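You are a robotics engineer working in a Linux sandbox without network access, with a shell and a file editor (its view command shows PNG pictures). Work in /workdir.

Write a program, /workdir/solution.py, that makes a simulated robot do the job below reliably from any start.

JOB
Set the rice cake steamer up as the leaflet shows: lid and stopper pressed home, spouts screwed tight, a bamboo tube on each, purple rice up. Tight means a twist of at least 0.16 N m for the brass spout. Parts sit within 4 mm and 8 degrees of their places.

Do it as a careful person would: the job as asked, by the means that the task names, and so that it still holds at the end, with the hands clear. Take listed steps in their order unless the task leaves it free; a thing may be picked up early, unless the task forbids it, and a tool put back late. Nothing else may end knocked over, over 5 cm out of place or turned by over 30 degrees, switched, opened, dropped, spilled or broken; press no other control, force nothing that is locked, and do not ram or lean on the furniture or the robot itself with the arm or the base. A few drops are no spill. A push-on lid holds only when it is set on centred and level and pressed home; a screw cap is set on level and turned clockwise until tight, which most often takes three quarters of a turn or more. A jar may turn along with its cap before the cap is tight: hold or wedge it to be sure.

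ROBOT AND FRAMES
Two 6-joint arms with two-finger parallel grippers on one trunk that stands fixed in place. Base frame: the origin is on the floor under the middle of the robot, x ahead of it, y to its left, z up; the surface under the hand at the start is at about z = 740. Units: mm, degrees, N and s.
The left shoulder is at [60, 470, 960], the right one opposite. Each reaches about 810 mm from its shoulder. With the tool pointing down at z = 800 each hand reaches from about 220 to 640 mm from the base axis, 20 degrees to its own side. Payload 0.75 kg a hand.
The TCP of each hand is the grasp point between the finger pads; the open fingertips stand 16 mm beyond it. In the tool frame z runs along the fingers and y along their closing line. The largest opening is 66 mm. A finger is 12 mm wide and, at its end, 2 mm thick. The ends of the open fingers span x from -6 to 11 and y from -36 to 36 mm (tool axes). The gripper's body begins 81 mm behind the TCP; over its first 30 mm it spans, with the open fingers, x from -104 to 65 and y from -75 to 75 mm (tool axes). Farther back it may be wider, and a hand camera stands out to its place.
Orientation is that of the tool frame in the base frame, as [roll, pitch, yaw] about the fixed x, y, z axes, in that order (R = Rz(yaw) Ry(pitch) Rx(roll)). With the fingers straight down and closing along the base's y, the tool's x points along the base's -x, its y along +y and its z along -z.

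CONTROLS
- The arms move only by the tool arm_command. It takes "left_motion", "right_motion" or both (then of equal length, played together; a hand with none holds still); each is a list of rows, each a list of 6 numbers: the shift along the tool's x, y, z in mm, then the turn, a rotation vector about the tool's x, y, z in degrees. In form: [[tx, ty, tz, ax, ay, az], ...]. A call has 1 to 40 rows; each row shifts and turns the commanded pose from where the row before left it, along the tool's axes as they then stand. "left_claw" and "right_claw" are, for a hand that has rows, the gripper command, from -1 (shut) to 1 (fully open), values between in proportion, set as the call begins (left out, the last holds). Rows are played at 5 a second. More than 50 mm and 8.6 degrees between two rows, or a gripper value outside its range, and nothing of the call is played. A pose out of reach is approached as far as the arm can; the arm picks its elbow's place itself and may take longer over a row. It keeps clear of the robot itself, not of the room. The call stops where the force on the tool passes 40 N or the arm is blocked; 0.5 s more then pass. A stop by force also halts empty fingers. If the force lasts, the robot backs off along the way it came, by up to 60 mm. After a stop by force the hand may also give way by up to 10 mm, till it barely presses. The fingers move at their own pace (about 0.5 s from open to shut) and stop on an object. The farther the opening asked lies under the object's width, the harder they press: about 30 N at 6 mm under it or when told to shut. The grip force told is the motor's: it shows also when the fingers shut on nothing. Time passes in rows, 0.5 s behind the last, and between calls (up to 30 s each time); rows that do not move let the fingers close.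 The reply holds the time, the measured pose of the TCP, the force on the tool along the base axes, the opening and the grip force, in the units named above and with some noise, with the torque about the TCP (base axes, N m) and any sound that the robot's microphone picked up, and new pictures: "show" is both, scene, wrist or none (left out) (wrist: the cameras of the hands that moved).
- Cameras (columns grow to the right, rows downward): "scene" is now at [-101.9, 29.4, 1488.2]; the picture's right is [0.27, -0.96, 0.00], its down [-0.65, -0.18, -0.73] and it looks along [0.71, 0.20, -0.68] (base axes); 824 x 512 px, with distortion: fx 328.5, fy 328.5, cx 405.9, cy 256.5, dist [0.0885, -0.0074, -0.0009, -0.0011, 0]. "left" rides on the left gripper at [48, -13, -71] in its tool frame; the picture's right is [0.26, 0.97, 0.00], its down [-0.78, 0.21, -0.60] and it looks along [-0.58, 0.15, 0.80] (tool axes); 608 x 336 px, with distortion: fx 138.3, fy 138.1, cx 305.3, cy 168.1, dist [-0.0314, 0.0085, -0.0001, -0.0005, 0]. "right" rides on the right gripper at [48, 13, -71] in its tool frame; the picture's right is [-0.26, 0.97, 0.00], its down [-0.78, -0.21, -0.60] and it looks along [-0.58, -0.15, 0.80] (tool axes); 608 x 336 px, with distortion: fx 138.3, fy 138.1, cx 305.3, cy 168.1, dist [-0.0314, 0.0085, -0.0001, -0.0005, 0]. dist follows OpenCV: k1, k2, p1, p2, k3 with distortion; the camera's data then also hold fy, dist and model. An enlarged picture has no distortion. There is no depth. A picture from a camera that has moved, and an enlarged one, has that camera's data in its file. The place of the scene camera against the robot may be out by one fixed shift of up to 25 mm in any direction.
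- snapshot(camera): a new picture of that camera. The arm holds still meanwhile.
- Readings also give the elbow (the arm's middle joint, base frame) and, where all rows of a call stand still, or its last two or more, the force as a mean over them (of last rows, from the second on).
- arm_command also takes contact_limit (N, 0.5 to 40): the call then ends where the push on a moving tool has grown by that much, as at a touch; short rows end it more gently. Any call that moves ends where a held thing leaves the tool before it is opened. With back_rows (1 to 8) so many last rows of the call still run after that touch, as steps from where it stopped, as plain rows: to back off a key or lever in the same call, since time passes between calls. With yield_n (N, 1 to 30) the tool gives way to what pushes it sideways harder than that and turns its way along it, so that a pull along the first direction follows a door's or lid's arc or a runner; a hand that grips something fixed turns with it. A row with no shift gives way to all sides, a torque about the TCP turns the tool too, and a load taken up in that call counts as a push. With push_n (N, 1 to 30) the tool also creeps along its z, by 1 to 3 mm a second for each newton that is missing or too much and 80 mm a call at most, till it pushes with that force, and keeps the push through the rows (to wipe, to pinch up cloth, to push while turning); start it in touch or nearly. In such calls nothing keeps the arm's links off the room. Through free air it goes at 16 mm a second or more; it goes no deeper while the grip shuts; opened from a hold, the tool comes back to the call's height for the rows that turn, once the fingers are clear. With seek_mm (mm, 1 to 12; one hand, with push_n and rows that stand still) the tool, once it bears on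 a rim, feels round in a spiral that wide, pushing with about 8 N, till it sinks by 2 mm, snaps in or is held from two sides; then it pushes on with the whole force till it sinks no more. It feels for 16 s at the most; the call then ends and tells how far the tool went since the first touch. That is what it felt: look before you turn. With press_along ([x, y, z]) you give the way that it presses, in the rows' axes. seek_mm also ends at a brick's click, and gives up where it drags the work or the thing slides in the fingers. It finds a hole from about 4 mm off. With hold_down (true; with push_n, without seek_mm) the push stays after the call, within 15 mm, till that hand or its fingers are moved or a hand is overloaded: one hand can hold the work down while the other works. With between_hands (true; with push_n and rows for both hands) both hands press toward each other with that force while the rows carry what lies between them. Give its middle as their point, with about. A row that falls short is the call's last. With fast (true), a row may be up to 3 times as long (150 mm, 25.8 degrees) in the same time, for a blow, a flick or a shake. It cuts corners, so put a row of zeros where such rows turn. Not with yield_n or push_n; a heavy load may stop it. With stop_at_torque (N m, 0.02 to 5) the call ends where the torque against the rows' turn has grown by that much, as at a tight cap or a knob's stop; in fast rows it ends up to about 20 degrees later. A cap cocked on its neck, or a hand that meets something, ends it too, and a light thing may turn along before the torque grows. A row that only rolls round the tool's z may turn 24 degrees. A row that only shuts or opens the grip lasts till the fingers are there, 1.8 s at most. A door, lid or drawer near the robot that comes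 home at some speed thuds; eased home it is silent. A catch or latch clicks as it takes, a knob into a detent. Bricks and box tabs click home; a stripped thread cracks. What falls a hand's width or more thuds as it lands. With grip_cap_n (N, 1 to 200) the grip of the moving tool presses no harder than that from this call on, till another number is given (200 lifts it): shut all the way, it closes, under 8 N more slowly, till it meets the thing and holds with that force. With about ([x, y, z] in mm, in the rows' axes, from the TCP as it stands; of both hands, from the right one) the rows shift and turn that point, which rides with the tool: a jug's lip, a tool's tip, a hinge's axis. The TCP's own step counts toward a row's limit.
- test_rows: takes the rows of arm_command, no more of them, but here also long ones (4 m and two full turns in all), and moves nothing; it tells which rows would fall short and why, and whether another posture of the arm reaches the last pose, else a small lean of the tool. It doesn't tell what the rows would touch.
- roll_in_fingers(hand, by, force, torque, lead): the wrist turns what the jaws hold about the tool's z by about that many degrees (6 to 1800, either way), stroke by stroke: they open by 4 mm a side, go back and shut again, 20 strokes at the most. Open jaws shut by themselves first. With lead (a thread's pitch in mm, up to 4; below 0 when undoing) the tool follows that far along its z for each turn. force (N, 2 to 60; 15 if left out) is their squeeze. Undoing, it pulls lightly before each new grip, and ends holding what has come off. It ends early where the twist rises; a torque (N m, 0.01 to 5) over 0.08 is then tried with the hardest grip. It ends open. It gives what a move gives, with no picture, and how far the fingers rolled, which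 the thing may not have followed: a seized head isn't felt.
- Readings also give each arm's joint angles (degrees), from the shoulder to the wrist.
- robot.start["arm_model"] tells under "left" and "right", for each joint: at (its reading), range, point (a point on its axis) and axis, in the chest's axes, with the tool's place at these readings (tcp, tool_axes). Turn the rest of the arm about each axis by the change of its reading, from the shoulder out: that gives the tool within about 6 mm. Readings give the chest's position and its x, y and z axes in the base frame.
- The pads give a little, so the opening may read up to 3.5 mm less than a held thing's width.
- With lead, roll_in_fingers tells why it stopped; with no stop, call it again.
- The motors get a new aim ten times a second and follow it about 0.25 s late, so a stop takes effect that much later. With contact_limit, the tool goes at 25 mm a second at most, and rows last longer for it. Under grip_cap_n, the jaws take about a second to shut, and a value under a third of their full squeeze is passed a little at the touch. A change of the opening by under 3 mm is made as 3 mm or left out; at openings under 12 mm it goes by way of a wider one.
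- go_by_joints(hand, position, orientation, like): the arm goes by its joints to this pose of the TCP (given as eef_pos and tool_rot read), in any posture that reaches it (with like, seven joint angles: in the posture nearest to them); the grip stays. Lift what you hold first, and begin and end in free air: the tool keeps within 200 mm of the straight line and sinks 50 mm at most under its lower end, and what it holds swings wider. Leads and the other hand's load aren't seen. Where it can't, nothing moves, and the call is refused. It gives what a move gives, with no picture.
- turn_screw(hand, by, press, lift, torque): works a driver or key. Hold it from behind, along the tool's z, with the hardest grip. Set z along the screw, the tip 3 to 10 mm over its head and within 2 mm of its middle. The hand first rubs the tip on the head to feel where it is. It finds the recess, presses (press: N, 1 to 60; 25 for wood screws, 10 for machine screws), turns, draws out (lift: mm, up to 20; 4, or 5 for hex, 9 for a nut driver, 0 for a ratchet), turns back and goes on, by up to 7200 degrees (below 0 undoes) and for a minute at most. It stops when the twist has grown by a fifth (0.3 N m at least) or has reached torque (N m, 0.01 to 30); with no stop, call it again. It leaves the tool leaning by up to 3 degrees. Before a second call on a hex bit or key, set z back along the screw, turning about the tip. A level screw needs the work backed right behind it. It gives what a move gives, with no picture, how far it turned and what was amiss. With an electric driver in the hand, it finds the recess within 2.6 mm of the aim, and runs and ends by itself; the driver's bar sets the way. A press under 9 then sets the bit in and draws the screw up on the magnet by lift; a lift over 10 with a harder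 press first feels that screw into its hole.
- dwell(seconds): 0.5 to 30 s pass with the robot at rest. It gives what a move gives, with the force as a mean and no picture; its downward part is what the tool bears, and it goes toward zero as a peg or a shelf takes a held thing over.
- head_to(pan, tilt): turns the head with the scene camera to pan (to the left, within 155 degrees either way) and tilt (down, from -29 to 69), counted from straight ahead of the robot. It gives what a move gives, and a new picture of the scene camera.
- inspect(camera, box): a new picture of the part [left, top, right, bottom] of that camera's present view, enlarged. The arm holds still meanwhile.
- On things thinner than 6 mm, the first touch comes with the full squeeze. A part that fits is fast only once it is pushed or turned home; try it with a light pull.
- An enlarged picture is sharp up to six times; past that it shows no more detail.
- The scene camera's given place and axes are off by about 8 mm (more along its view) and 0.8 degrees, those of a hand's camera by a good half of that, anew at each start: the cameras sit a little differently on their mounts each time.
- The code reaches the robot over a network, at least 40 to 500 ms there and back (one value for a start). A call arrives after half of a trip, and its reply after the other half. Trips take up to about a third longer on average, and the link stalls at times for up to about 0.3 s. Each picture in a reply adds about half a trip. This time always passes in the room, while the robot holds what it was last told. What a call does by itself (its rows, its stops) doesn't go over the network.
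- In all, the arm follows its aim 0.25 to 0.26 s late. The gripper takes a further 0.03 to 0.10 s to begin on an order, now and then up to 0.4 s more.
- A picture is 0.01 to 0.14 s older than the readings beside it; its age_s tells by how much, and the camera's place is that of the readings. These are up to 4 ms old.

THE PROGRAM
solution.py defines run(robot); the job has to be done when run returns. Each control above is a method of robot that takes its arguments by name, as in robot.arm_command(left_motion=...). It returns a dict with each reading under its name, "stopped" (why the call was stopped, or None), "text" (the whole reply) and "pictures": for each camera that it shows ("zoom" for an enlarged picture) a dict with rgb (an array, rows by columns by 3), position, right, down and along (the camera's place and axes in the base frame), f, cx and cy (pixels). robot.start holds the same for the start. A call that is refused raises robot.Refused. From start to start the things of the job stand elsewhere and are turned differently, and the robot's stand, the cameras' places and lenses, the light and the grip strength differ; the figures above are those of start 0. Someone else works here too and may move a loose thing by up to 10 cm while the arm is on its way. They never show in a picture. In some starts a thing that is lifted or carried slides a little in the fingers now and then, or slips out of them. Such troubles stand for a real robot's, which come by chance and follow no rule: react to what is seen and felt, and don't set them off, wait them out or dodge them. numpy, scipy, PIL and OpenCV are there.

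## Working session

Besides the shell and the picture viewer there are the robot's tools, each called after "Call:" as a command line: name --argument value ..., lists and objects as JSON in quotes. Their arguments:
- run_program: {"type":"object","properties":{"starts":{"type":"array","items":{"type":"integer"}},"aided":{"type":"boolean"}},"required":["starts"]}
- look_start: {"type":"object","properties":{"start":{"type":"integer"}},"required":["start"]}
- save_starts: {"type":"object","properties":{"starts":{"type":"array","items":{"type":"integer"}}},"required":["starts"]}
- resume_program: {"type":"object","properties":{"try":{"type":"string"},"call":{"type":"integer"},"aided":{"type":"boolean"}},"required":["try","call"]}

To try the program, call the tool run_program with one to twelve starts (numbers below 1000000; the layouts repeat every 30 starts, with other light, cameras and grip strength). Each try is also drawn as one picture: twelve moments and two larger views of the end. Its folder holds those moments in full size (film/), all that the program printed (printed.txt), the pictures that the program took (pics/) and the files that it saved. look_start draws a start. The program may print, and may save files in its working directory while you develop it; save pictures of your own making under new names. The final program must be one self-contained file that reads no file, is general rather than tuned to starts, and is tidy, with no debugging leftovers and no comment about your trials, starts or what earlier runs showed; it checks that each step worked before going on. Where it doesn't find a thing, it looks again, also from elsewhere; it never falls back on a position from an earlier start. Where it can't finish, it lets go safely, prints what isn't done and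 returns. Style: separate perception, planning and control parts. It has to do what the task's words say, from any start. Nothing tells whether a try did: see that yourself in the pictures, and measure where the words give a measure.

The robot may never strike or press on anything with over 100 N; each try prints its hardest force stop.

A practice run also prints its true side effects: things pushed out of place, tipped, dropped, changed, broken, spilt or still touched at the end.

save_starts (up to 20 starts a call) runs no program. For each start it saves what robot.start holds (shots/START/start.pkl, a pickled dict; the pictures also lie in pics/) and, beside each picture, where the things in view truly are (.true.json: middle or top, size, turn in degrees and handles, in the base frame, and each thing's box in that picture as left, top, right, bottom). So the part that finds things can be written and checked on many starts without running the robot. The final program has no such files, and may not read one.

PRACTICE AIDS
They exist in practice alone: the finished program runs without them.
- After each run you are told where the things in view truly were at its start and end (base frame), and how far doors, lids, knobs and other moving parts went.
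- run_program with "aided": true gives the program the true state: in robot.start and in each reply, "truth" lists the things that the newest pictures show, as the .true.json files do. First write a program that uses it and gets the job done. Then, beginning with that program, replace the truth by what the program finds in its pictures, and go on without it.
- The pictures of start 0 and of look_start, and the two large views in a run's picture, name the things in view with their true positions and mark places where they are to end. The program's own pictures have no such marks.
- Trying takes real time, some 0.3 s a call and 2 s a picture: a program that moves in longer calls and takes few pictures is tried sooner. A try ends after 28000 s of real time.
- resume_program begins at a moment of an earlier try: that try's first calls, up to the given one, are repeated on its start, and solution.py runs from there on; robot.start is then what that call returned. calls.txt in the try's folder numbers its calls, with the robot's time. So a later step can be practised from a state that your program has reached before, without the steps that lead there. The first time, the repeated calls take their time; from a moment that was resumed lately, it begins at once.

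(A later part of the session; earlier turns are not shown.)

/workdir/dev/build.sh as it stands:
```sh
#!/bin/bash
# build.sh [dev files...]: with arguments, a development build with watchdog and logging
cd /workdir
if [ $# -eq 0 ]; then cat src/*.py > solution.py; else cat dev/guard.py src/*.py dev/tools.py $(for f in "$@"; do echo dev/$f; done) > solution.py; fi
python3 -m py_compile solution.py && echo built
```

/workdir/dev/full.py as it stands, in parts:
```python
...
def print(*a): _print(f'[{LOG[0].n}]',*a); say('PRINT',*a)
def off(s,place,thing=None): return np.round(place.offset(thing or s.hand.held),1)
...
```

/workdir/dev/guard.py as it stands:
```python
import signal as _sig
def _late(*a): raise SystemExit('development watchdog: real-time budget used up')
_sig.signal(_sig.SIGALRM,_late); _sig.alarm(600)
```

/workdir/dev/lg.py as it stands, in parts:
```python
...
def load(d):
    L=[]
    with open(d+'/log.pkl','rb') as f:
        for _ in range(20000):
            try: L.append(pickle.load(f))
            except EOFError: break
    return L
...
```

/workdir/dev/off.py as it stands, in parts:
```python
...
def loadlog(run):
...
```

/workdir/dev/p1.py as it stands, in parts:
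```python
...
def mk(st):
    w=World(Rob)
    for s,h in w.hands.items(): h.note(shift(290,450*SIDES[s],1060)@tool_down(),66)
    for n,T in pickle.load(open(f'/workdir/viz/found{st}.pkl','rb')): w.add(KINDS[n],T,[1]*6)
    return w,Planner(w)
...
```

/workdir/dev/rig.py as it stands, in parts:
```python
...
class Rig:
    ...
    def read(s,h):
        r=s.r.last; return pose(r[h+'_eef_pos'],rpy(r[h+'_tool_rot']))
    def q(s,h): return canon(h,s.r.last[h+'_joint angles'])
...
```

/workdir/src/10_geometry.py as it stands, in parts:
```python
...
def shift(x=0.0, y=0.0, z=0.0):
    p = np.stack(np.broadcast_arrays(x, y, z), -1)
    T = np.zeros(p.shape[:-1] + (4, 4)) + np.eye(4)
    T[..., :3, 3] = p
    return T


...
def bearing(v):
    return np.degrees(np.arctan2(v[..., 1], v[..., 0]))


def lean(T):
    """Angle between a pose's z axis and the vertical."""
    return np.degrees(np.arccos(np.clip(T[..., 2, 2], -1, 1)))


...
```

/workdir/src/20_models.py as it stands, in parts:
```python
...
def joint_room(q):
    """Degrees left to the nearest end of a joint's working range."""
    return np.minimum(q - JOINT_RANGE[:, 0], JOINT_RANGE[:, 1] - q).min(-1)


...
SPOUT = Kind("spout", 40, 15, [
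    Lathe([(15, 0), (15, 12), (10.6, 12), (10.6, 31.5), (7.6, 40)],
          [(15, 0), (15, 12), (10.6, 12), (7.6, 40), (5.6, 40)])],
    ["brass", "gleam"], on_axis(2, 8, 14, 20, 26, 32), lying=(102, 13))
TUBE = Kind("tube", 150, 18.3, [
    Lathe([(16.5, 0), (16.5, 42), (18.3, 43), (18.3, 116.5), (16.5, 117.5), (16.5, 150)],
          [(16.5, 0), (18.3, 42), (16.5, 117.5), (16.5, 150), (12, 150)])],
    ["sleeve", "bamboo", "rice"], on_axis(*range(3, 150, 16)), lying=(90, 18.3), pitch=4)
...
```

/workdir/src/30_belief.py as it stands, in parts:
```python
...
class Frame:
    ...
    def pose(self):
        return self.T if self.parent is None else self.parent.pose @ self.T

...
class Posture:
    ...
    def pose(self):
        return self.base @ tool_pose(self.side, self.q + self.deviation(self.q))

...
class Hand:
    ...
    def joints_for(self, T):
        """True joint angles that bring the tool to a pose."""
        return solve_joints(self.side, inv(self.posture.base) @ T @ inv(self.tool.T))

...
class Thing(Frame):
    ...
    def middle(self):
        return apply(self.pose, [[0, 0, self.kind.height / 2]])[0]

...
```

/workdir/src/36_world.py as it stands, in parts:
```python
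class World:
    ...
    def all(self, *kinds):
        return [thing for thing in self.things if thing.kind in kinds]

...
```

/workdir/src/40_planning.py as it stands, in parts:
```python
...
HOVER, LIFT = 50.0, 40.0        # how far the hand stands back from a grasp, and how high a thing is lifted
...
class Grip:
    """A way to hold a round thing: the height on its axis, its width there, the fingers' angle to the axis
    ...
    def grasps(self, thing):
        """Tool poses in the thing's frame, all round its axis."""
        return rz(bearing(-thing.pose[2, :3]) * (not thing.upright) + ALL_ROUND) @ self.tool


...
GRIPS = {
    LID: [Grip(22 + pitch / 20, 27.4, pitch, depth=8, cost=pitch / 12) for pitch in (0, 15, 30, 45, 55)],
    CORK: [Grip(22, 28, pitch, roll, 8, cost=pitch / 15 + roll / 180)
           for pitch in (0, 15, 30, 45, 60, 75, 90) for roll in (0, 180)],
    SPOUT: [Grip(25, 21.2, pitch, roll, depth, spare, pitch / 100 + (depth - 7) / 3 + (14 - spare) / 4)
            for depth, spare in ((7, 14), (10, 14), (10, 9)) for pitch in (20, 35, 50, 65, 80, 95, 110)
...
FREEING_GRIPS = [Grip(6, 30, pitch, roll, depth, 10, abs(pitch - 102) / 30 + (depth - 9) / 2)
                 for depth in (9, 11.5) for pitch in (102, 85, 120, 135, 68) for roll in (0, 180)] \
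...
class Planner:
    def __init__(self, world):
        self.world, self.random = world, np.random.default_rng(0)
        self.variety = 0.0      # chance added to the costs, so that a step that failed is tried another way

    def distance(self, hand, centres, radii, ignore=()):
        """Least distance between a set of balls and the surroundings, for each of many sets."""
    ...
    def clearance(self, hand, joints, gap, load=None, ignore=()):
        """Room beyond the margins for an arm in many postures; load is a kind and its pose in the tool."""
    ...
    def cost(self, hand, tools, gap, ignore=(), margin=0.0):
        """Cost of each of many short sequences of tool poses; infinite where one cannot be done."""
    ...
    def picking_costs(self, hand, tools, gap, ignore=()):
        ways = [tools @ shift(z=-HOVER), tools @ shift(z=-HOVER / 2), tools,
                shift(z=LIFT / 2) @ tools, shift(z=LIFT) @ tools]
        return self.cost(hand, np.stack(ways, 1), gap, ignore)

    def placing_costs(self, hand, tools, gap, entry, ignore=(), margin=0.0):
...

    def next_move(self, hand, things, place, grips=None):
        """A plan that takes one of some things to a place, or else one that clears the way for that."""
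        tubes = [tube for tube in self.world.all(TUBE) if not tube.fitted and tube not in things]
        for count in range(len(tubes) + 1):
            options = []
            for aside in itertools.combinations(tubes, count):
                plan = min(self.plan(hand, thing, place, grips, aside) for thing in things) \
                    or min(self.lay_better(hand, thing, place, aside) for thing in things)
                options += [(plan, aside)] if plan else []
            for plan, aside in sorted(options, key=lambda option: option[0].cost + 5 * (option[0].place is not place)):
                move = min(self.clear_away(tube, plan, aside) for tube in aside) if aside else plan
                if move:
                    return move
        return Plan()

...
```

```bash
cd /workdir; ls viz/found*.pkl | wc -l; ls viz/found*.pkl | tr '\n' ' ' | sed 's#viz/found##g; s#.pkl##g'; (timeout 550 python3 dev/p2.py $(ls viz/found*.pkl | sed 's#viz/found##g; s#.pkl##g' | head -10) > /tmp/a.txt &  timeout 550 python3 dev/p2.py $(ls viz/found*.pkl | sed 's#viz/found##g; s#.pkl##g' | tail -n +11 | head -10) > /tmp/b.txt; wait); cat /tmp/a.txt /tmp/b.txt
```

```text
12
125 157 188 222 253 284 31 315 347 378 62 94 125 sp 2.3:p20r0h25 sp 2.7:p20r0h25 sp 5.0:p80r0h25 tu 2.1:p55r0h100 tu 2.1:p40r0h100 tu 1.9:p40r0h100 9s
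157 sp 2.3:p20r0h25 sp 5.7:p80r0h25 MOVE(tu 1.5:p55r1h100 543,-338>270,-290) sp 6.2:p65r0h25 tu 1.8:p55r1h100 tu 1.9:p55r1h100 tu 1.9:p55r1h100 27s
188 sp 2.2:p20r0h25 sp 4.7:p65r0h25 MOVE(tu 1.6:p55r1h100 526,-235>375,-395) sp 4.8:p80r1h25 tu 1.8:p55r1h100 tu 1.9:p55r1h100 tu 1.8:p25r0h100 21s
222 sp 2.8:p35r0h25 MOVE(tu 1.8:p25r0h100 572,-227>510,-95) MOVE(sp 4.8:p102r0h25 597,-296>525,-215) sp 6.6:p80r0h25 tu 2.0:p55r0h100 tu 2.1:p55r0h100 tu 1.9:p25r0h100 24s
253 sp 2.3:p20r0h25 sp 5.4:p80r0h25 MOVE(sp 2.3:p102r1h6 481,-337>420,-305) sp 6.8:p80r1h25 tu 2.1:p55r0h100 tu 2.0:p40r0h100 tu 1.9:p40r0h100 11s
284 sp 2.9:p35r0h25 sp 8.0:p80r0h25 MOVE(sp 3.9:p85r0h6 544,-283>450,-335) sp 4.6:p65r0h25 tu 3.1:p70r1h100 tu 2.3:p55r0h100 tu 1.9:p40r0h100 12s
31 sp 2.4:p20r0h25 sp 4.9:p80r1h25 sp 6.7:p50r1h25 tu 1.9:p55r1h100 tu 2.1:p55r0h100 tu 1.9:p25r0h100 9s
315 sp 2.3:p20r0h25 MOVE(sp 3.0:p102r1h6 371,-420>420,-395) sp 7.8:p65r0h25 MOVE(sp 3.5:p102r1h6 349,-328>390,-395) sp 10.3:p80r0h25 tu 1.9:p55r1h100 tu 1.9:p55r1h100 tu 1.9:p55r1h100 22s
347 sp 2.3:p20r0h25 sp 6.3:p80r0h25 sp 6.8:p65r0h25 tu 2.0:p55r0h100 tu 2.1:p55r0h100 tu 1.9:p40r0h100 9s
378 sp 2.3:p20r0h25 sp 4.9:p50r1h25 FAIL no way [ 656. -269.  753.] 104 12s
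62 sp 2.4:p20r0h25 sp 5.9:p50r1h25 MOVE(tu 1.9:p25r0h100 585,-281>420,-50) MOVE(sp 7.2:p120r1h25 652,-226>405,-185) sp 8.0:p80r1h25 tu 2.0:p55r1h100 tu 2.1:p55r0h100 tu 1.9:p25r0h100 24s
94 sp 2.3:p20r0h25 MOVE(sp 2.9:p102r1h6 463,-325>345,-140) sp 8.9:p80r1h25 MOVE(sp 3.4:p102r0h6 349,-282>450,-380) sp 6.5:p65r1h25 tu 1.7:p55r1h100 tu 1.9:p40r0h100 tu 1.9:p25r0h100 25s
```

```bash
cd /workdir; cat > dev/p3.py <<'E'
exec(open('/workdir/dev/p1.py').read().split("if __name__")[0])
w,p=mk(sys.argv[1]); L,R=w.hands.values()
for t in w.things: print(t.kind.name,np.round(t.middle),round(bearing(t.pose[:3,2])),round(bearing(t.pose[:3,0])))
sp=max(w.all(SPOUT),key=lambda t:t.middle[0]); ign=w.all(TUBE)+[s for s in w.all(SPOUT) if s is not sp]
rows=[]
for name,gs in (('G',GRIPS[SPOUT]),('F',FREEING_GRIPS)):
  for g in gs:
    tools=sp.pose@g.grasps(sp)
    ways=np.stack([tools@shift(z=-HOVER),tools,shift(z=LIFT)@tools],1); q=R.joints_for(ways)
    room=joint_room(q).min(1); cl=p.clearance(R,q,g.opening,ignore=ign).min(1); sc=np.minimum(room/2,cl); i=sc.argmax()
    rows.append((sc[i],name,g.height,round(180-lean(g.tool)),int(g.tool[2,0]>0),g.pivot[2],g.opening,'room %.1f clear %.1f'%(room[i],cl[i]),np.round(q[i,1]),'tilt %.0f'%(180-lean(tools[i]))))
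for r in sorted(rows,key=lambda r:-r[0])[:14]: print(*r)
E
python3 dev/p3.py 378
```

```text
blue tray [485. 293. 747.] 82 -88
green tray [ 502. -260.  750.] -20 -89
boiler [499.  20. 793.] 74 22
lid [436. 277. 764.] 85 118
leaflet [703.  87. 870.] -136 -8
tube [ 557. -186.  819.] 20 0
tube [ 498. -298.  819.] 25 0
tube [ 566. -361.  819.] 7 0
spout [ 499. -231.  757.] 170 -12
spout [ 656. -269.  753.] 104 -76
spout [ 430. -189.  764.] 93 0
stopper [566. 303. 758.] 122 0
-0.2711832303899442 F 20 90 0 12.0 51 room -0.5 clear 1.1 [  23.   69.   33.  -15.   71. -168.] tilt 16
-0.8920391711979105 F 20 90 0 12.0 51 room 8.9 clear -0.9 [ 24.  59.  53. -19.  51.  18.] tilt 23
-1.734184577376368 F 20 90 0 9.0 51 room -1.0 clear -1.7 [  23.   69.   32.  -15.   71. -168.] tilt 16
-2.316476495299746 F 20 90 0 9.0 51 room -4.6 clear -1.6 [ 23.  73.  25. -14.  75.  11.] tilt 16
-2.6555536477713417 F 6 85 1 11.5 40 room -2.5 clear -2.7 [ 23.  70.  29. -20.  74. 103.] tilt 20
-2.6981123795117696 F 6 102 1 9.0 40 room 1.3 clear -2.7 [17. 67. 35. -1. 68. 92.] tilt 10
-2.8487331198371635 F 6 85 0 11.5 40 room -3.3 clear -2.8 [ 24.  71.  27. -20.  75. -76.] tilt 20
-2.953347321144463 F 6 102 0 9.0 40 room 1.2 clear -3.0 [ 18.  67.  35.  -1.  68. -87.] tilt 10
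-3.1333709534732748 F 6 102 1 11.5 40 room 1.7 clear -3.1 [17. 66. 36. -1. 68. 92.] tilt 10
-3.3416223505392395 F 6 120 1 9.0 40 room -1.4 clear -3.3 [11. 69. 32. 19. 72. 79.] tilt 20
-3.3886058951058544 F 6 102 0 11.5 40 room 1.6 clear -3.4 [ 18.  66.  35.  -1.  69. -87.] tilt 10
-3.487286829002187 F 6 120 0 11.5 40 room -0.4 clear -3.5 [  12.   68.   33.   19.   71. -101.] tilt 20
-3.5583980172715997 F 6 120 1 11.5 40 room -1.0 clear -3.6 [11. 69. 32. 19. 72. 79.] tilt 20
-3.638166123485746 F 6 120 0 9.0 40 room -0.8 clear -3.6 [  12.   69.   32.   19.   71. -101.] tilt 20
```

```bash
cd /workdir; python3 - <<'E'
import pickle
s=pickle.load(open('shots/0/start.pkl','rb'))
m=s['arm_model']['right']
for k,v in m.items(): print(k,v)
E
grep -n "JOINT_RANGE" -r dev/*.py | head; python3 - <<'E'
import json,glob
for f in sorted(glob.glob('/workdir/shots/*/pics/*scene*.true.json'),key=lambda f:int(f.split('/')[3])):
    t=json.load(open(f)); t=t if isinstance(t,list) else t.get('things',t)
    print(f.split('/')[3],[(o['centre'],round(((o['centre'][0]-60)**2+(o['centre'][1]+470)**2)**.5)) for o in t if o['name']=='brass spout'])
E
```

```text
at [35.7, 9.71, 0.0, 83.98, -0.01, 86.85, 35.66]
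range [[-175.0, 175.0], [-104.0, 70.0], [0.0, 0.0], [2.0, 178.0], [-175.0, 175.0], [-105.0, 126.0], [-175.0, 175.0]]
point [[60.0, -470.0, -48.1], [60.0, -470.0, 0.0], [60.0, -470.0, 0.0], [148.8, -406.2, 285.7], [310.8, -289.7, 272.8], [391.9, -231.5, 266.3], [391.1, -232.1, 161.6]]
axis [[0.0, 0.0, 1.0], [-0.5836, 0.8121, 0.0], [0.0, 0.0, 0.0], [-0.5836, 0.8121, 0.0], [0.8104, 0.5824, -0.0644], [-0.5836, 0.8121, -0.0002], [-0.0076, -0.0056, -1.0]]
slides [False, False, False, False, False, False, False]
tcp [390.4, -232.6, 66.6]
tool_axes [[-1.0, 0.0001, 0.0068], [0.0001, 1.0, -0.0056], [-0.0068, -0.0056, -1.0]]
0 [([425.0, -135.0, 764.0], 495), ([449.0, -240.0, 757.0], 452), ([604.0, -282.0, 757.0], 576)]
1 [([425.0, -135.0, 764.0], 495), ([457.0, -214.0, 757.0], 472), ([495.0, -284.0, 757.0], 473)]
2 [([425.0, -135.0, 764.0], 495), ([516.0, -290.0, 757.0], 490), ([655.0, -223.0, 753.0], 644)]
3 [([419.0, -209.0, 764.0], 444), ([378.0, -258.0, 757.0], 382), ([561.0, -355.0, 757.0], 514)]
4 [([396.0, -231.0, 764.0], 412), ([461.0, -321.0, 757.0], 428), ([348.0, -279.0, 757.0], 346)]
5 [([456.0, -177.0, 764.0], 493), ([434.0, -228.0, 757.0], 445), ([451.0, -317.0, 764.0], 420)]
6 [([322.0, -178.0, 764.0], 392), ([401.0, -326.0, 757.0], 370), ([505.0, -304.0, 757.0], 475)]
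7 [([309.0, -161.0, 764.0], 397), ([300.0, -277.0, 757.0], 308), ([493.0, -235.0, 757.0], 493)]
8 [([400.0, -240.0, 764.0], 410), ([293.0, -389.0, 753.0], 247), ([492.0, -289.0, 757.0], 468)]
9 [([301.0, -210.0, 764.0], 355), ([450.0, -267.0, 757.0], 440), ([348.0, -261.0, 757.0], 356)]
10 [([412.0, -196.0, 764.0], 446), ([468.0, -234.0, 757.0], 471), ([599.0, -342.0, 757.0], 554)]
11 [([325.0, -155.0, 764.0], 412), ([315.0, -279.0, 757.0], 319), ([362.0, -319.0, 757.0], 338)]
12 [([439.0, -210.0, 764.0], 460), ([468.0, -296.0, 757.0], 444), ([588.0, -291.0, 757.0], 558)]
13 [([424.0, -209.0, 764.0], 448), ([482.0, -334.0, 757.0], 443), ([352.0, -345.0, 753.0], 318)]
14 [([476.0, -207.0, 764.0], 492), ([428.0, -315.0, 757.0], 399), ([537.0, -281.0, 757.0], 513)]
15 [([376.0, -245.0, 764.0], 388), ([368.0, -417.0, 757.0], 313), ([346.0, -326.0, 757.0], 320)]
16 [([425.0, -185.0, 764.0], 463), ([495.0, -338.0, 757.0], 455), ([339.0, -318.0, 753.0], 318)]
17 [([366.0, -118.0, 764.0], 466), ([445.0, -301.0, 757.0], 420), ([327.0, -245.0, 757.0], 349)]
18 [([425.0, -185.0, 764.0], 463), ([647.0, -268.0, 753.0], 621), ([493.0, -227.0, 757.0], 497)]
19 [([375.0, -135.0, 764.0], 460), ([309.0, -346.0, 753.0], 278), ([453.0, -182.0, 757.0], 487)]
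```

```bash
cd /workdir; cat > dev/sub.py <<'E'
def sub(p,a,b):
    p='/workdir/'+p; s=open(p).read(); assert s.count(a)==1,(p,a,s.count(a)); open(p,'w').write(s.replace(a,b))
E
python3 - <<'E'
exec(open('/workdir/dev/sub.py').read())
p='src/40_planning.py'
sub(p,"    + [Grip(20, 40, 90, roll, depth, 11, 2 + (depth - 9) / 2) for depth in (9, 12) for roll in (90, -90)] \\","    + [Grip(20, 40, pitch, roll, depth, 11, 2 + (depth - 9) / 2 + (pitch - 90) / 10)\n       for depth in (9, 12) for pitch in (90, 97) for roll in (90, -90)] \\")
sub(p,"is tried another way\n","is tried another way\n        self.slack = 0.0        # how much of its margins a hand may give up to get at a thing\n")
sub(p,"return self.cost(hand, np.stack(ways, 1), gap, ignore)\n","return self.cost(hand, np.stack(ways, 1), gap, ignore, -self.slack)\n")
sub(p,'''    def next_move(self, hand, things, place, grips=None):
        """A plan that takes one of some things to a place, or else one that clears the way for that."""
''','''    def next_move(self, hand, things, place, grips=None):
        """The next move toward having one of some things at a place; with smaller margins only if it must be."""
        for slack in (0.0, 1.5, 3.0, 4.5):
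            self.slack = slack
            plan = self.first_move(hand, things, place, grips)
            if plan:
                break
        self.slack = 0.0
        return plan

    def first_move(self, hand, things, place, grips):
        """A plan that takes one of some things to a place, or else one that clears the way for that."""
''')
E
python3 dev/p3.py 378 | tail -14 | head -5; (timeout 550 python3 dev/p2.py 378 378:1 378:2 378:3 62:1 62:2 62:3 125:1 125:2 157:1 157:2 188:1 188:2 222:1 > /tmp/a.txt &  timeout 550 python3 dev/p2.py 222:2 253:1 253:2 284:1 284:2 31:1 31:2 315:1 315:2 347:1 347:2 94:1 94:2 > /tmp/b.txt; wait); cat /tmp/a.txt /tmp/b.txt
```

```text
0.33741103738674205 F 20 97 0 12.0 51 room 1.7 clear 0.3 [  21.   57.   58.  -10.   47. -170.] tilt 20
0.23276201548670716 F 20 97 0 9.0 51 room 1.6 clear 0.2 [  21.   57.   57.  -10.   47. -170.] tilt 20
-0.003569056605736698 F 20 97 0 9.0 51 room 9.6 clear -0.0 [ 21.  58.  54. -10.  48.   9.] tilt 20
-0.12891313068275068 F 20 97 0 12.0 51 room 10.1 clear -0.1 [ 21.  58.  55. -10.  48.   9.] tilt 20
-0.2711832303899442 F 20 90 0 12.0 51 room -0.5 clear 1.1 [  23.   69.   33.  -15.   71. -168.] tilt 16
378 sp 2.3:p20r0h25 sp 4.9:p50r1h25 MOVE(tu 1.7:p55r1h100 498,-298>405,-215) MOVE(tu 1.9:p55r1h100 557,-186>405,-350) MOVE(sp 10.8:p97r0h20 656,-269>480,-230) sp 5.3:p80r1h25 tu 1.9:p55r1h100 tu 2.0:p55r1h100 tu 1.9:p25r0h100 47s
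378:1 Mt Ms 31s
378:2 Ms 11s
378:3 Ms Ms 18s
62:1 Mt Ms 25s
62:2 Mt 25s
62:3 Mt Ms 19s
125:1 Ms Ms 27s
125:2 Mt Ms 16s
157:1  8s
157:2 Ms 14s
188:1 Ms 11s
188:2 Ms Ms 21s
222:1  6s
222:2  7s
253:1 Ms 15s
253:2  8s
284:1 Mt Ms 25s
284:2  10s
31:1 Ms 18s
31:2  8s
315:1 Ms 17s
315:2 Ms 16s
347:1 Ms 15s
347:2 Ms 13s
94:1 Ms 15s
94:2 Ms 11s
```

```bash
cd /workdir; dev/build.sh full.py
```

```text
built
```

Call:
run_program --starts '[48,32,45,43,38,49]' --aided true

```text
start 48: the program ran to its end; ended at 1642 s after 703 calls; force stops 0; side effects: none; picture: runs/026_start48/film.png
truly, at the start (base frame, mm): steamer boiler middle [499.0, 20.0, 792.0], turned -158.0 degrees; bamboo tube middle [550.0, -185.0, 819.0], turned 90.0 degrees; bamboo tube middle [489.0, -294.0, 819.0], turned 154.0 degrees; bamboo tube middle [555.0, -355.0, 819.0], turned -159.0 degrees; steamer lid middle [442.0, 277.0, 764.0], turned -3.0 degrees; cork stopper middle [571.0, 300.0, 758.0], turned 157.0 degrees; brass spout middle [425.0, -185.0, 764.0], turned 90.0 degrees; brass spout middle [647.0, -268.0, 753.0], turned 102.0 degrees; brass spout middle [493.0, -227.0, 757.0], turned 169.0 degrees; green tray middle [490.0, -255.0, 751.0], turned -90.0 degrees; blue tray middle [490.0, 292.0, 747.0], turned -89.0 degrees
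truly, at the end (base frame, mm): steamer boiler middle [416.0, 91.0, 793.0], turned -157.0 degrees; bamboo tube middle [385.0, 45.0, 936.0], turned 115.0 degrees; bamboo tube middle [391.0, 140.0, 936.0], turned -110.0 degrees; bamboo tube middle [470.0, 87.0, 936.0], turned -164.0 degrees; steamer lid middle [416.0, 91.0, 857.0], turned 26.0 degrees; cork stopper middle [416.0, 91.0, 880.0], turned 130.0 degrees; brass spout middle [470.0, 88.0, 869.0], turned 63.0 degrees; brass spout middle [385.0, 46.0, 869.0], turned -35.0 degrees; brass spout middle [391.0, 141.0, 869.0], turned -155.0 degrees; blue tray middle [490.0, 292.0, 747.0], turned -89.0 degrees; green tray middle [490.0, -255.0, 751.0], turned -90.0 degrees
[239] Setback: the right arm was stopped: stopped in row 12 (right hand): the held thing left the tool; the commanded pose is now the measured one
[266] Setback: the spout is not where it was
[703] The steamer is set up.

start 32: the program ran to its end; ended at 1511 s after 645 calls; force stops 0; side effects: none; picture: runs/026_start32/film.png
truly, at the start (base frame, mm): steamer boiler middle [485.0, 69.0, 792.0], turned 151.0 degrees; bamboo tube middle [550.0, -135.0, 819.0], turned 90.0 degrees; bamboo tube middle [588.0, -277.0, 819.0], turned 166.0 degrees; bamboo tube middle [438.0, -286.0, 819.0], turned -49.0 degrees; steamer lid middle [456.0, 389.0, 764.0], turned -101.0 degrees; cork stopper middle [571.0, 350.0, 758.0], turned 0.0 degrees; brass spout middle [425.0, -135.0, 764.0], turned 90.0 degrees; brass spout middle [516.0, -290.0, 757.0], turned -144.0 degrees; brass spout middle [655.0, -223.0, 753.0], turned 43.0 degrees; green tray middle [490.0, -205.0, 751.0], turned -90.0 degrees; blue tray middle [490.0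, 382.0, 747.0], turned -101.0 degrees
truly, at the end (base frame, mm): steamer boiler middle [414.0, 102.0, 793.0], turned 146.0 degrees; bamboo tube middle [385.0, 54.0, 936.0], turned 98.0 degrees; bamboo tube middle [387.0, 150.0, 936.0], turned -28.0 degrees; bamboo tube middle [469.0, 101.0, 936.0], turned -89.0 degrees; steamer lid middle [414.0, 102.0, 857.0], turned 149.0 degrees; cork stopper middle [414.0, 102.0, 880.0], turned -28.0 degrees; brass spout middle [469.0, 100.0, 869.0], turned 126.0 degrees; brass spout middle [387.0, 150.0, 869.0], turned -84.0 degrees; brass spout middle [385.0, 55.0, 869.0], turned -83.0 degrees; blue tray middle [490.0, 382.0, 747.0], turned -101.0 degrees; green tray middle [490.0, -205.0, 751.0], turned -90.0 degrees
[645] The steamer is set up.

start 45: the program ran to its end; ended at 1288 s after 642 calls; force stops 0; side effects: none; picture: runs/026_start45/film.png
truly, at the start (base frame, mm): steamer boiler middle [414.0, -22.0, 792.0], turned -86.0 degrees; bamboo tube middle [498.0, -221.0, 819.0], turned 101.0 degrees; bamboo tube middle [510.0, -318.0, 819.0], turned -167.0 degrees; bamboo tube middle [449.0, -279.0, 819.0], turned -43.0 degrees; steamer lid middle [399.0, 275.0, 764.0], turned -100.0 degrees; cork stopper middle [522.0, 264.0, 758.0], turned 96.0 degrees; brass spout middle [376.0, -245.0, 764.0], turned 101.0 degrees; brass spout middle [368.0, -416.0, 757.0], turned -26.0 degrees; brass spout middle [346.0, -325.0, 757.0], turned -90.0 degrees; blue tray middle [433.0, 269.0, 747.0], turned -100.0 degrees; green tray middle [453.0, -301.0, 751.0], turned -79.0 degrees
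truly, at the end (base frame, mm): steamer boiler middle [362.0, 46.0, 793.0], turned -88.0 degrees; bamboo tube middle [336.0, -3.0, 936.0], turned 144.0 degrees; bamboo tube middle [333.0, 93.0, 936.0], turned -176.0 degrees; bamboo tube middle [417.0, 47.0, 936.0], turned 18.0 degrees; steamer lid middle [362.0, 46.0, 857.0], turned 152.0 degrees; cork stopper middle [362.0, 46.0, 880.0], turned 61.0 degrees; brass spout middle [417.0, 47.0, 869.0], turned -130.0 degrees; brass spout middle [336.0, -3.0, 869.0], turned -159.0 degrees; brass spout middle [333.0, 92.0, 869.0], turned -156.0 degrees; green tray middle [450.0, -302.0, 751.0], turned -78.0 degrees; blue tray middle [433.0, 269.0, 747.0], turned -100.0 degrees
[642] The steamer is set up.

start 43: the program ran to its end; ended at 1339 s after 690 calls; force stops 0; side effects: none; picture: runs/026_start43/film.png
truly, at the start (base frame, mm): steamer boiler middle [471.0, 17.0, 792.0], turned -176.0 degrees; bamboo tube middle [547.0, -188.0, 819.0], turned 100.0 degrees; bamboo tube middle [553.0, -289.0, 819.0], turned -82.0 degrees; bamboo tube middle [561.0, -352.0, 819.0], turned 14.0 degrees; steamer lid middle [477.0, 307.0, 765.0], turned 100.0 degrees; cork stopper middle [533.0, 440.0, 758.0], turned -7.0 degrees; brass spout middle [424.0, -209.0, 764.0], turned 100.0 degrees; brass spout middle [482.0, -334.0, 757.0], turned -22.0 degrees; brass spout middle [352.0, -345.0, 753.0], turned 37.0 degrees; green tray middle [500.0, -267.0, 751.0], turned -80.0 degrees; blue tray middle [516.0, 354.0, 747.0], turned -82.0 degrees
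truly, at the end (base frame, mm): steamer boiler middle [408.0, 105.0, 793.0], turned 175.0 degrees; bamboo tube middle [402.0, 50.0, 936.0], turned 144.0 degrees; bamboo tube middle [363.0, 137.0, 936.0], turned -69.0 degrees; bamboo tube middle [458.0, 127.0, 936.0], turned 7.0 degrees; steamer lid middle [408.0, 105.0, 857.0], turned 54.0 degrees; cork stopper middle [408.0, 105.0, 880.0], turned -53.0 degrees; brass spout middle [458.0, 127.0, 869.0], turned -161.0 degrees; brass spout middle [402.0, 50.0, 869.0], turned -111.0 degrees; brass spout middle [364.0, 137.0, 869.0], turned -156.0 degrees; blue tray middle [516.0, 354.0, 747.0], turned -82.0 degrees; green tray middle [500.0, -267.0, 751.0], turned -80.0 degrees
[690] The steamer is set up.

start 38: the program ran to its end; ended at 1399 s after 680 calls; force stops 0; side effects: none; picture: runs/026_start38/film.png
truly, at the start (base frame, mm): steamer boiler middle [473.0, 31.0, 792.0], turned 7.0 degrees; bamboo tube middle [525.0, -233.0, 819.0], turned 94.0 degrees; bamboo tube middle [572.0, -366.0, 819.0], turned 33.0 degrees; bamboo tube middle [469.0, -377.0, 819.0], turned 40.0 degrees; steamer lid middle [408.0, 292.0, 764.0], turned -150.0 degrees; cork stopper middle [551.0, 317.0, 758.0], turned -110.0 degrees; brass spout middle [400.0, -240.0, 764.0], turned 94.0 degrees; brass spout middle [293.0, -389.0, 753.0], turned 49.0 degrees; brass spout middle [492.0, -289.0, 757.0], turned 99.0 degrees; blue tray middle [437.0, 280.0, 747.0], turned -88.0 degrees; green tray middle [470.0, -306.0, 751.0], turned -86.0 degrees; leaflet middle [742.0, 26.0, 873.0], turned -92.0 degrees
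truly, at the end (base frame, mm): steamer boiler middle [372.0, 77.0, 793.0], turned 8.0 degrees; bamboo tube middle [379.0, 22.0, 936.0], turned 119.0 degrees; bamboo tube middle [322.0, 99.0, 936.0], turned 121.0 degrees; bamboo tube middle [416.0, 110.0, 936.0], turned 128.0 degrees; steamer lid middle [372.0, 77.0, 857.0], turned -53.0 degrees; cork stopper middle [372.0, 77.0, 880.0], turned -154.0 degrees; brass spout middle [416.0, 110.0, 869.0], turned -148.0 degrees; brass spout middle [322.0, 99.0, 869.0], turned -37.0 degrees; brass spout middle [378.0, 22.0, 869.0], turned -62.0 degrees; blue tray middle [437.0, 280.0, 747.0], turned -88.0 degrees; green tray middle [470.0, -306.0, 751.0], turned -86.0 degrees
[121] Setback: the left arm was stopped: stopped in row 4 (left hand): the held thing left the tool; the commanded pose is now the measured one
[360] Setback: the right arm was stopped: stopped in row 25 (right hand): the held thing left the tool; the commanded pose is now the measured one
[680] The steamer is set up.

start 49: the program ran to its end; ended at 1249 s after 624 calls; force stops 0; side effects: none; picture: runs/026_start49/film.png
truly, at the start (base frame, mm): steamer boiler middle [426.0, 77.0, 792.0], turned 141.0 degrees; bamboo tube middle [500.0, -135.0, 819.0], turned 90.0 degrees; bamboo tube middle [446.0, -294.0, 819.0], turned 170.0 degrees; bamboo tube middle [600.0, -261.0, 815.0], turned 12.0 degrees; steamer lid middle [383.0, 398.0, 764.0], turned -93.0 degrees; cork stopper middle [505.0, 408.0, 758.0], turned 5.0 degrees; brass spout middle [375.0, -135.0, 764.0], turned 90.0 degrees; brass spout middle [309.0, -346.0, 753.0], turned 57.0 degrees; brass spout middle [453.0, -182.0, 757.0], turned -5.0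 degrees; green tray middle [440.0, -205.0, 751.0], turned -90.0 degrees; blue tray middle [418.0, 396.0, 747.0], turned -93.0 degrees
truly, at the end (base frame, mm): steamer boiler middle [408.0, 94.0, 793.0], turned 144.0 degrees; bamboo tube middle [463.0, 89.0, 936.0], turned 148.0 degrees; bamboo tube middle [385.0, 144.0, 936.0], turned 150.0 degrees; bamboo tube middle [377.0, 49.0, 936.0], turned 37.0 degrees; steamer lid middle [408.0, 94.0, 857.0], turned -95.0 degrees; cork stopper middle [408.0, 94.0, 880.0], turned -35.0 degrees; brass spout middle [385.0, 144.0, 869.0], turned 167.0 degrees; brass spout middle [463.0, 89.0, 869.0], turned 171.0 degrees; brass spout middle [377.0, 49.0, 869.0], turned -120.0 degrees; blue tray middle [418.0, 396.0, 747.0], turned -93.0 degrees; green tray middle [442.0, -205.0, 751.0], turned -89.0 degrees
[624] The steamer is set up.
```

View /workdir/runs/026_start48/film.png

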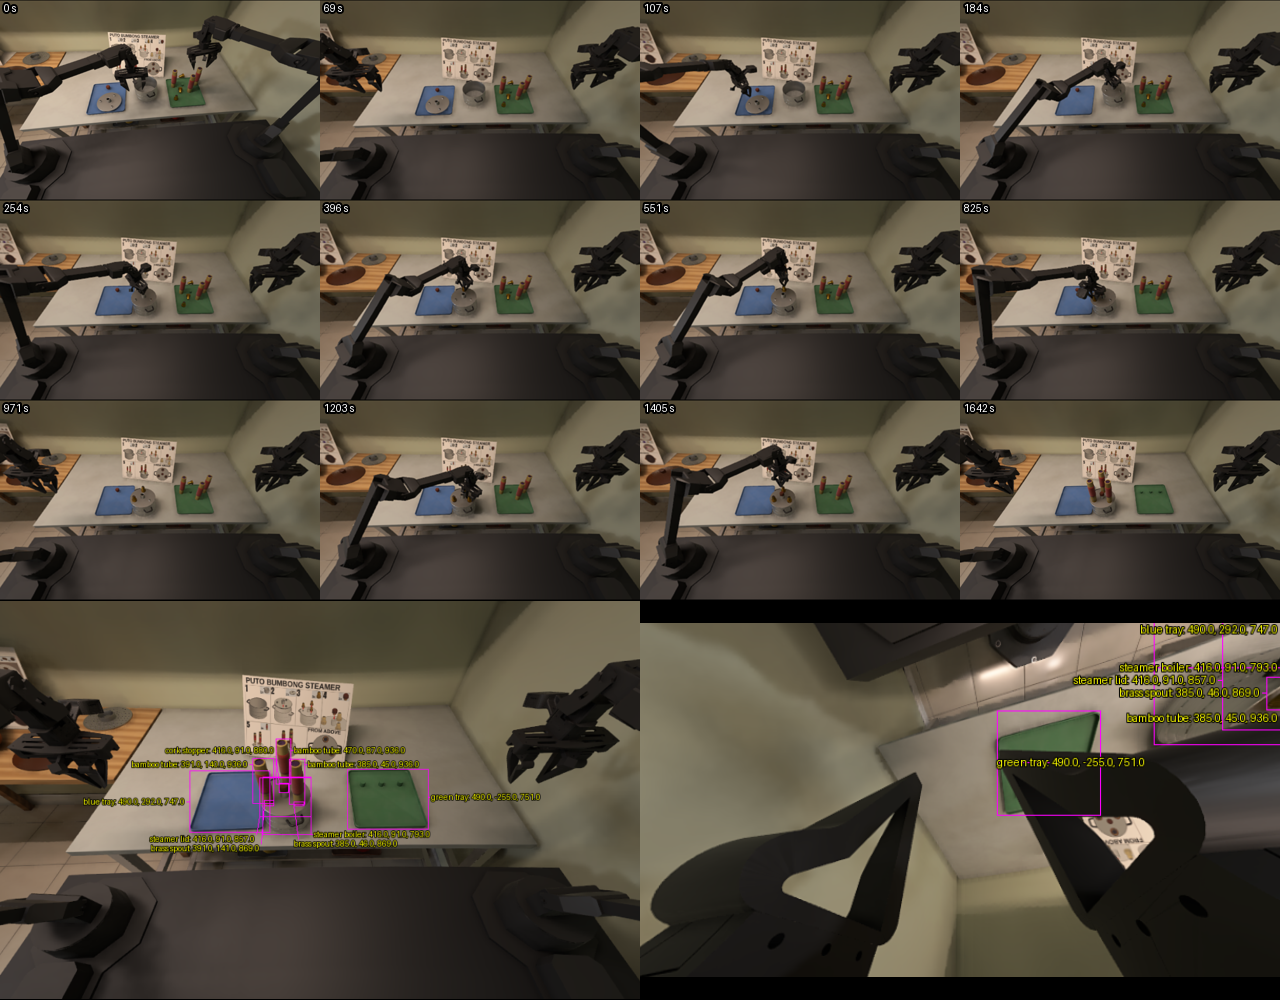

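```bash
cd /workdir; ls runs/026_start48/film; cat shots/0/pics/*scene*.true.json | python3 -c "
import json,sys
t=json.load(sys.stdin); print(json.dumps(t)[:3000])"; python3 - <<'E'
exec(open('/workdir/dev/off.py').read())
L=loadlog('026_start48')
for n,kw,d in L[::-1]:
    if d.get('truth'):
        for o in d['truth']: print(o)
        break
E
```

```text
00_0s.png
01_69s.png
02_107s.png
03_184s.png
04_254s.png
05_396s.png
06_551s.png
07_825s.png
08_971s.png
09_1203s.png
10_1405s.png
11_1642s.png
{"time_s": 0.0, "things": [{"name": "steamer boiler", "centre": [518.0, 73.0, 792.0], "size": [221.0, 157.0, 105.0], "yaw": -46.0, "tilt": 0, "foot_top_z": [740.0, 845.0], "box": [414, 261, 487, 329]}, {"name": "bamboo tube", "centre": [550.0, -135.0, 819.0], "size": [37.0, 37.0, 150.0], "yaw": 90.0, "tilt": 0, "foot_top_z": [744.0, 894.0], "box": [519, 270, 547, 317]}, {"name": "bamboo tube", "centre": [452.0, -292.0, 819.0], "size": [37.0, 37.0, 150.0], "yaw": -22.0, "tilt": 0, "foot_top_z": [744.0, 894.0], "box": [585, 314, 631, 365]}, {"name": "bamboo tube", "centre": [541.0, -229.0, 819.0], "size": [37.0, 37.0, 150.0], "yaw": 79.0, "tilt": 0, "foot_top_z": [744.0, 894.0], "box": [556, 279, 591, 328]}, {"name": "steamer lid", "centre": [459.0, 338.0, 765.0], "size": [162.0, 162.0, 40.0], "yaw": 16.0, "tilt": 1, "foot_top_z": [743.0, 787.0], "box": [324, 279, 382, 323]}, {"name": "cork stopper", "centre": [571.0, 446.0, 758.0], "size": [28.0, 28.0, 29.0], "yaw": 57.0, "tilt": 0, "foot_top_z": [744.0, 773.0], "box": [330, 260, 340, 270]}, {"name": "brass spout", "centre": [425.0, -135.0, 764.0], "size": [30.0, 30.0, 40.0], "yaw": 90.0, "tilt": 0, "foot_top_z": [744.0, 784.0], "box": [519, 339, 533, 356]}, {"name": "brass spout", "centre": [449.0, -240.0, 757.0], "size": [30.0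, 30.0, 40.0], "yaw": 178.0, "tilt": 102, "foot_top_z": [738.0, 775.0], "box": [565, 340, 580, 360]}, {"name": "brass spout", "centre": [604.0, -282.0, 757.0], "size": [30.0, 30.0, 40.0], "yaw": -92.0, "tilt": 102, "foot_top_z": [738.0, 775.0], "box": [579, 302, 593, 312]}, {"name": "green tray", "centre": [490.0, -205.0, 751.0], "size": [240.0, 270.0, 22.0], "yaw": -90.0, "tilt": 0, "foot_top_z": [740.0, 762.0], "box": [503, 287, 618, 399]}, {"name": "blue tray", "centre": [494.0, 399.0, 747.0], "size": [240.0, 270.0, 14.0], "yaw": -66.0, "tilt": 0, "foot_top_z": [740.0, 754.0], "box": [293, 253, 384, 331]}]}
{'name': 'steamer boiler', 'centre': [416.0, 91.0, 793.0], 'size': [221.0, 157.0, 105.0], 'yaw': -157.0, 'tilt': 0, 'foot_top_z': [740.0, 845.0]}
{'name': 'bamboo tube', 'centre': [385.0, 45.0, 936.0], 'size': [37.0, 37.0, 150.0], 'yaw': 115.0, 'tilt': 0, 'foot_top_z': [861.0, 1011.0]}
{'name': 'bamboo tube', 'centre': [391.0, 140.0, 936.0], 'size': [37.0, 37.0, 150.0], 'yaw': -110.0, 'tilt': 0, 'foot_top_z': [861.0, 1011.0]}
{'name': 'bamboo tube', 'centre': [470.0, 87.0, 936.0], 'size': [37.0, 37.0, 150.0], 'yaw': -164.0, 'tilt': 0, 'foot_top_z': [861.0, 1011.0]}
{'name': 'steamer lid', 'centre': [416.0, 91.0, 857.0], 'size': [162.0, 162.0, 40.0], 'yaw': 26.0, 'tilt': 0, 'foot_top_z': [837.0, 877.0]}
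{'name': 'cork stopper', 'centre': [416.0, 91.0, 880.0], 'size': [28.0, 28.0, 29.0], 'yaw': 130.0, 'tilt': 0, 'foot_top_z': [865.0, 894.0]}
{'name': 'brass spout', 'centre': [470.0, 88.0, 869.0], 'size': [30.0, 30.0, 40.0], 'yaw': 63.0, 'tilt': 0, 'foot_top_z': [849.0, 889.0]}
{'name': 'brass spout', 'centre': [385.0, 46.0, 869.0], 'size': [30.0, 30.0, 40.0], 'yaw': -35.0, 'tilt': 0, 'foot_top_z': [849.0, 889.0]}
{'name': 'brass spout', 'centre': [391.0, 141.0, 869.0], 'size': [30.0, 30.0, 40.0], 'yaw': -155.0, 'tilt': 0, 'foot_top_z': [849.0, 889.0]}
{'name': 'blue tray', 'centre': [490.0, 292.0, 747.0], 'size': [240.0, 270.0, 14.0], 'yaw': -89.0, 'tilt': 0, 'foot_top_z': [740.0, 754.0]}
{'name': 'green tray', 'centre': [490.0, -255.0, 751.0], 'size': [240.0, 270.0, 22.0], 'yaw': -90.0, 'tilt': 0, 'foot_top_z': [740.0, 762.0]}
```

```bash
cd /workdir && wc -l src/*.py && cat dev/build.sh && ls runs | tail -20
```

```text
   112 src/10_geometry.py
   329 src/20_models.py
   203 src/30_belief.py
   187 src/32_edges.py
   164 src/36_world.py
   195 src/38_survey.py
   354 src/40_planning.py
   183 src/50_control.py
   322 src/55_skills.py
   213 src/60_job.py
  2262 total
#!/bin/bash
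# build.sh [dev files...]: with arguments, a development build with watchdog and logging
cd /workdir
if [ $# -eq 0 ]; then cat src/*.py > solution.py; else cat dev/guard.py src/*.py dev/tools.py $(for f in "$@"; do echo dev/$f; done) > solution.py; fi
python3 -m py_compile solution.py && echo built
022_start47
023_start32
023_start34
023_start37
023_start41
023_start42
023_start44
023_start45
023_start48
024_start42
025_start34
025_start42
025_start44
025_start48
026_start32
026_start38
026_start43
026_start45
026_start48
026_start49
```

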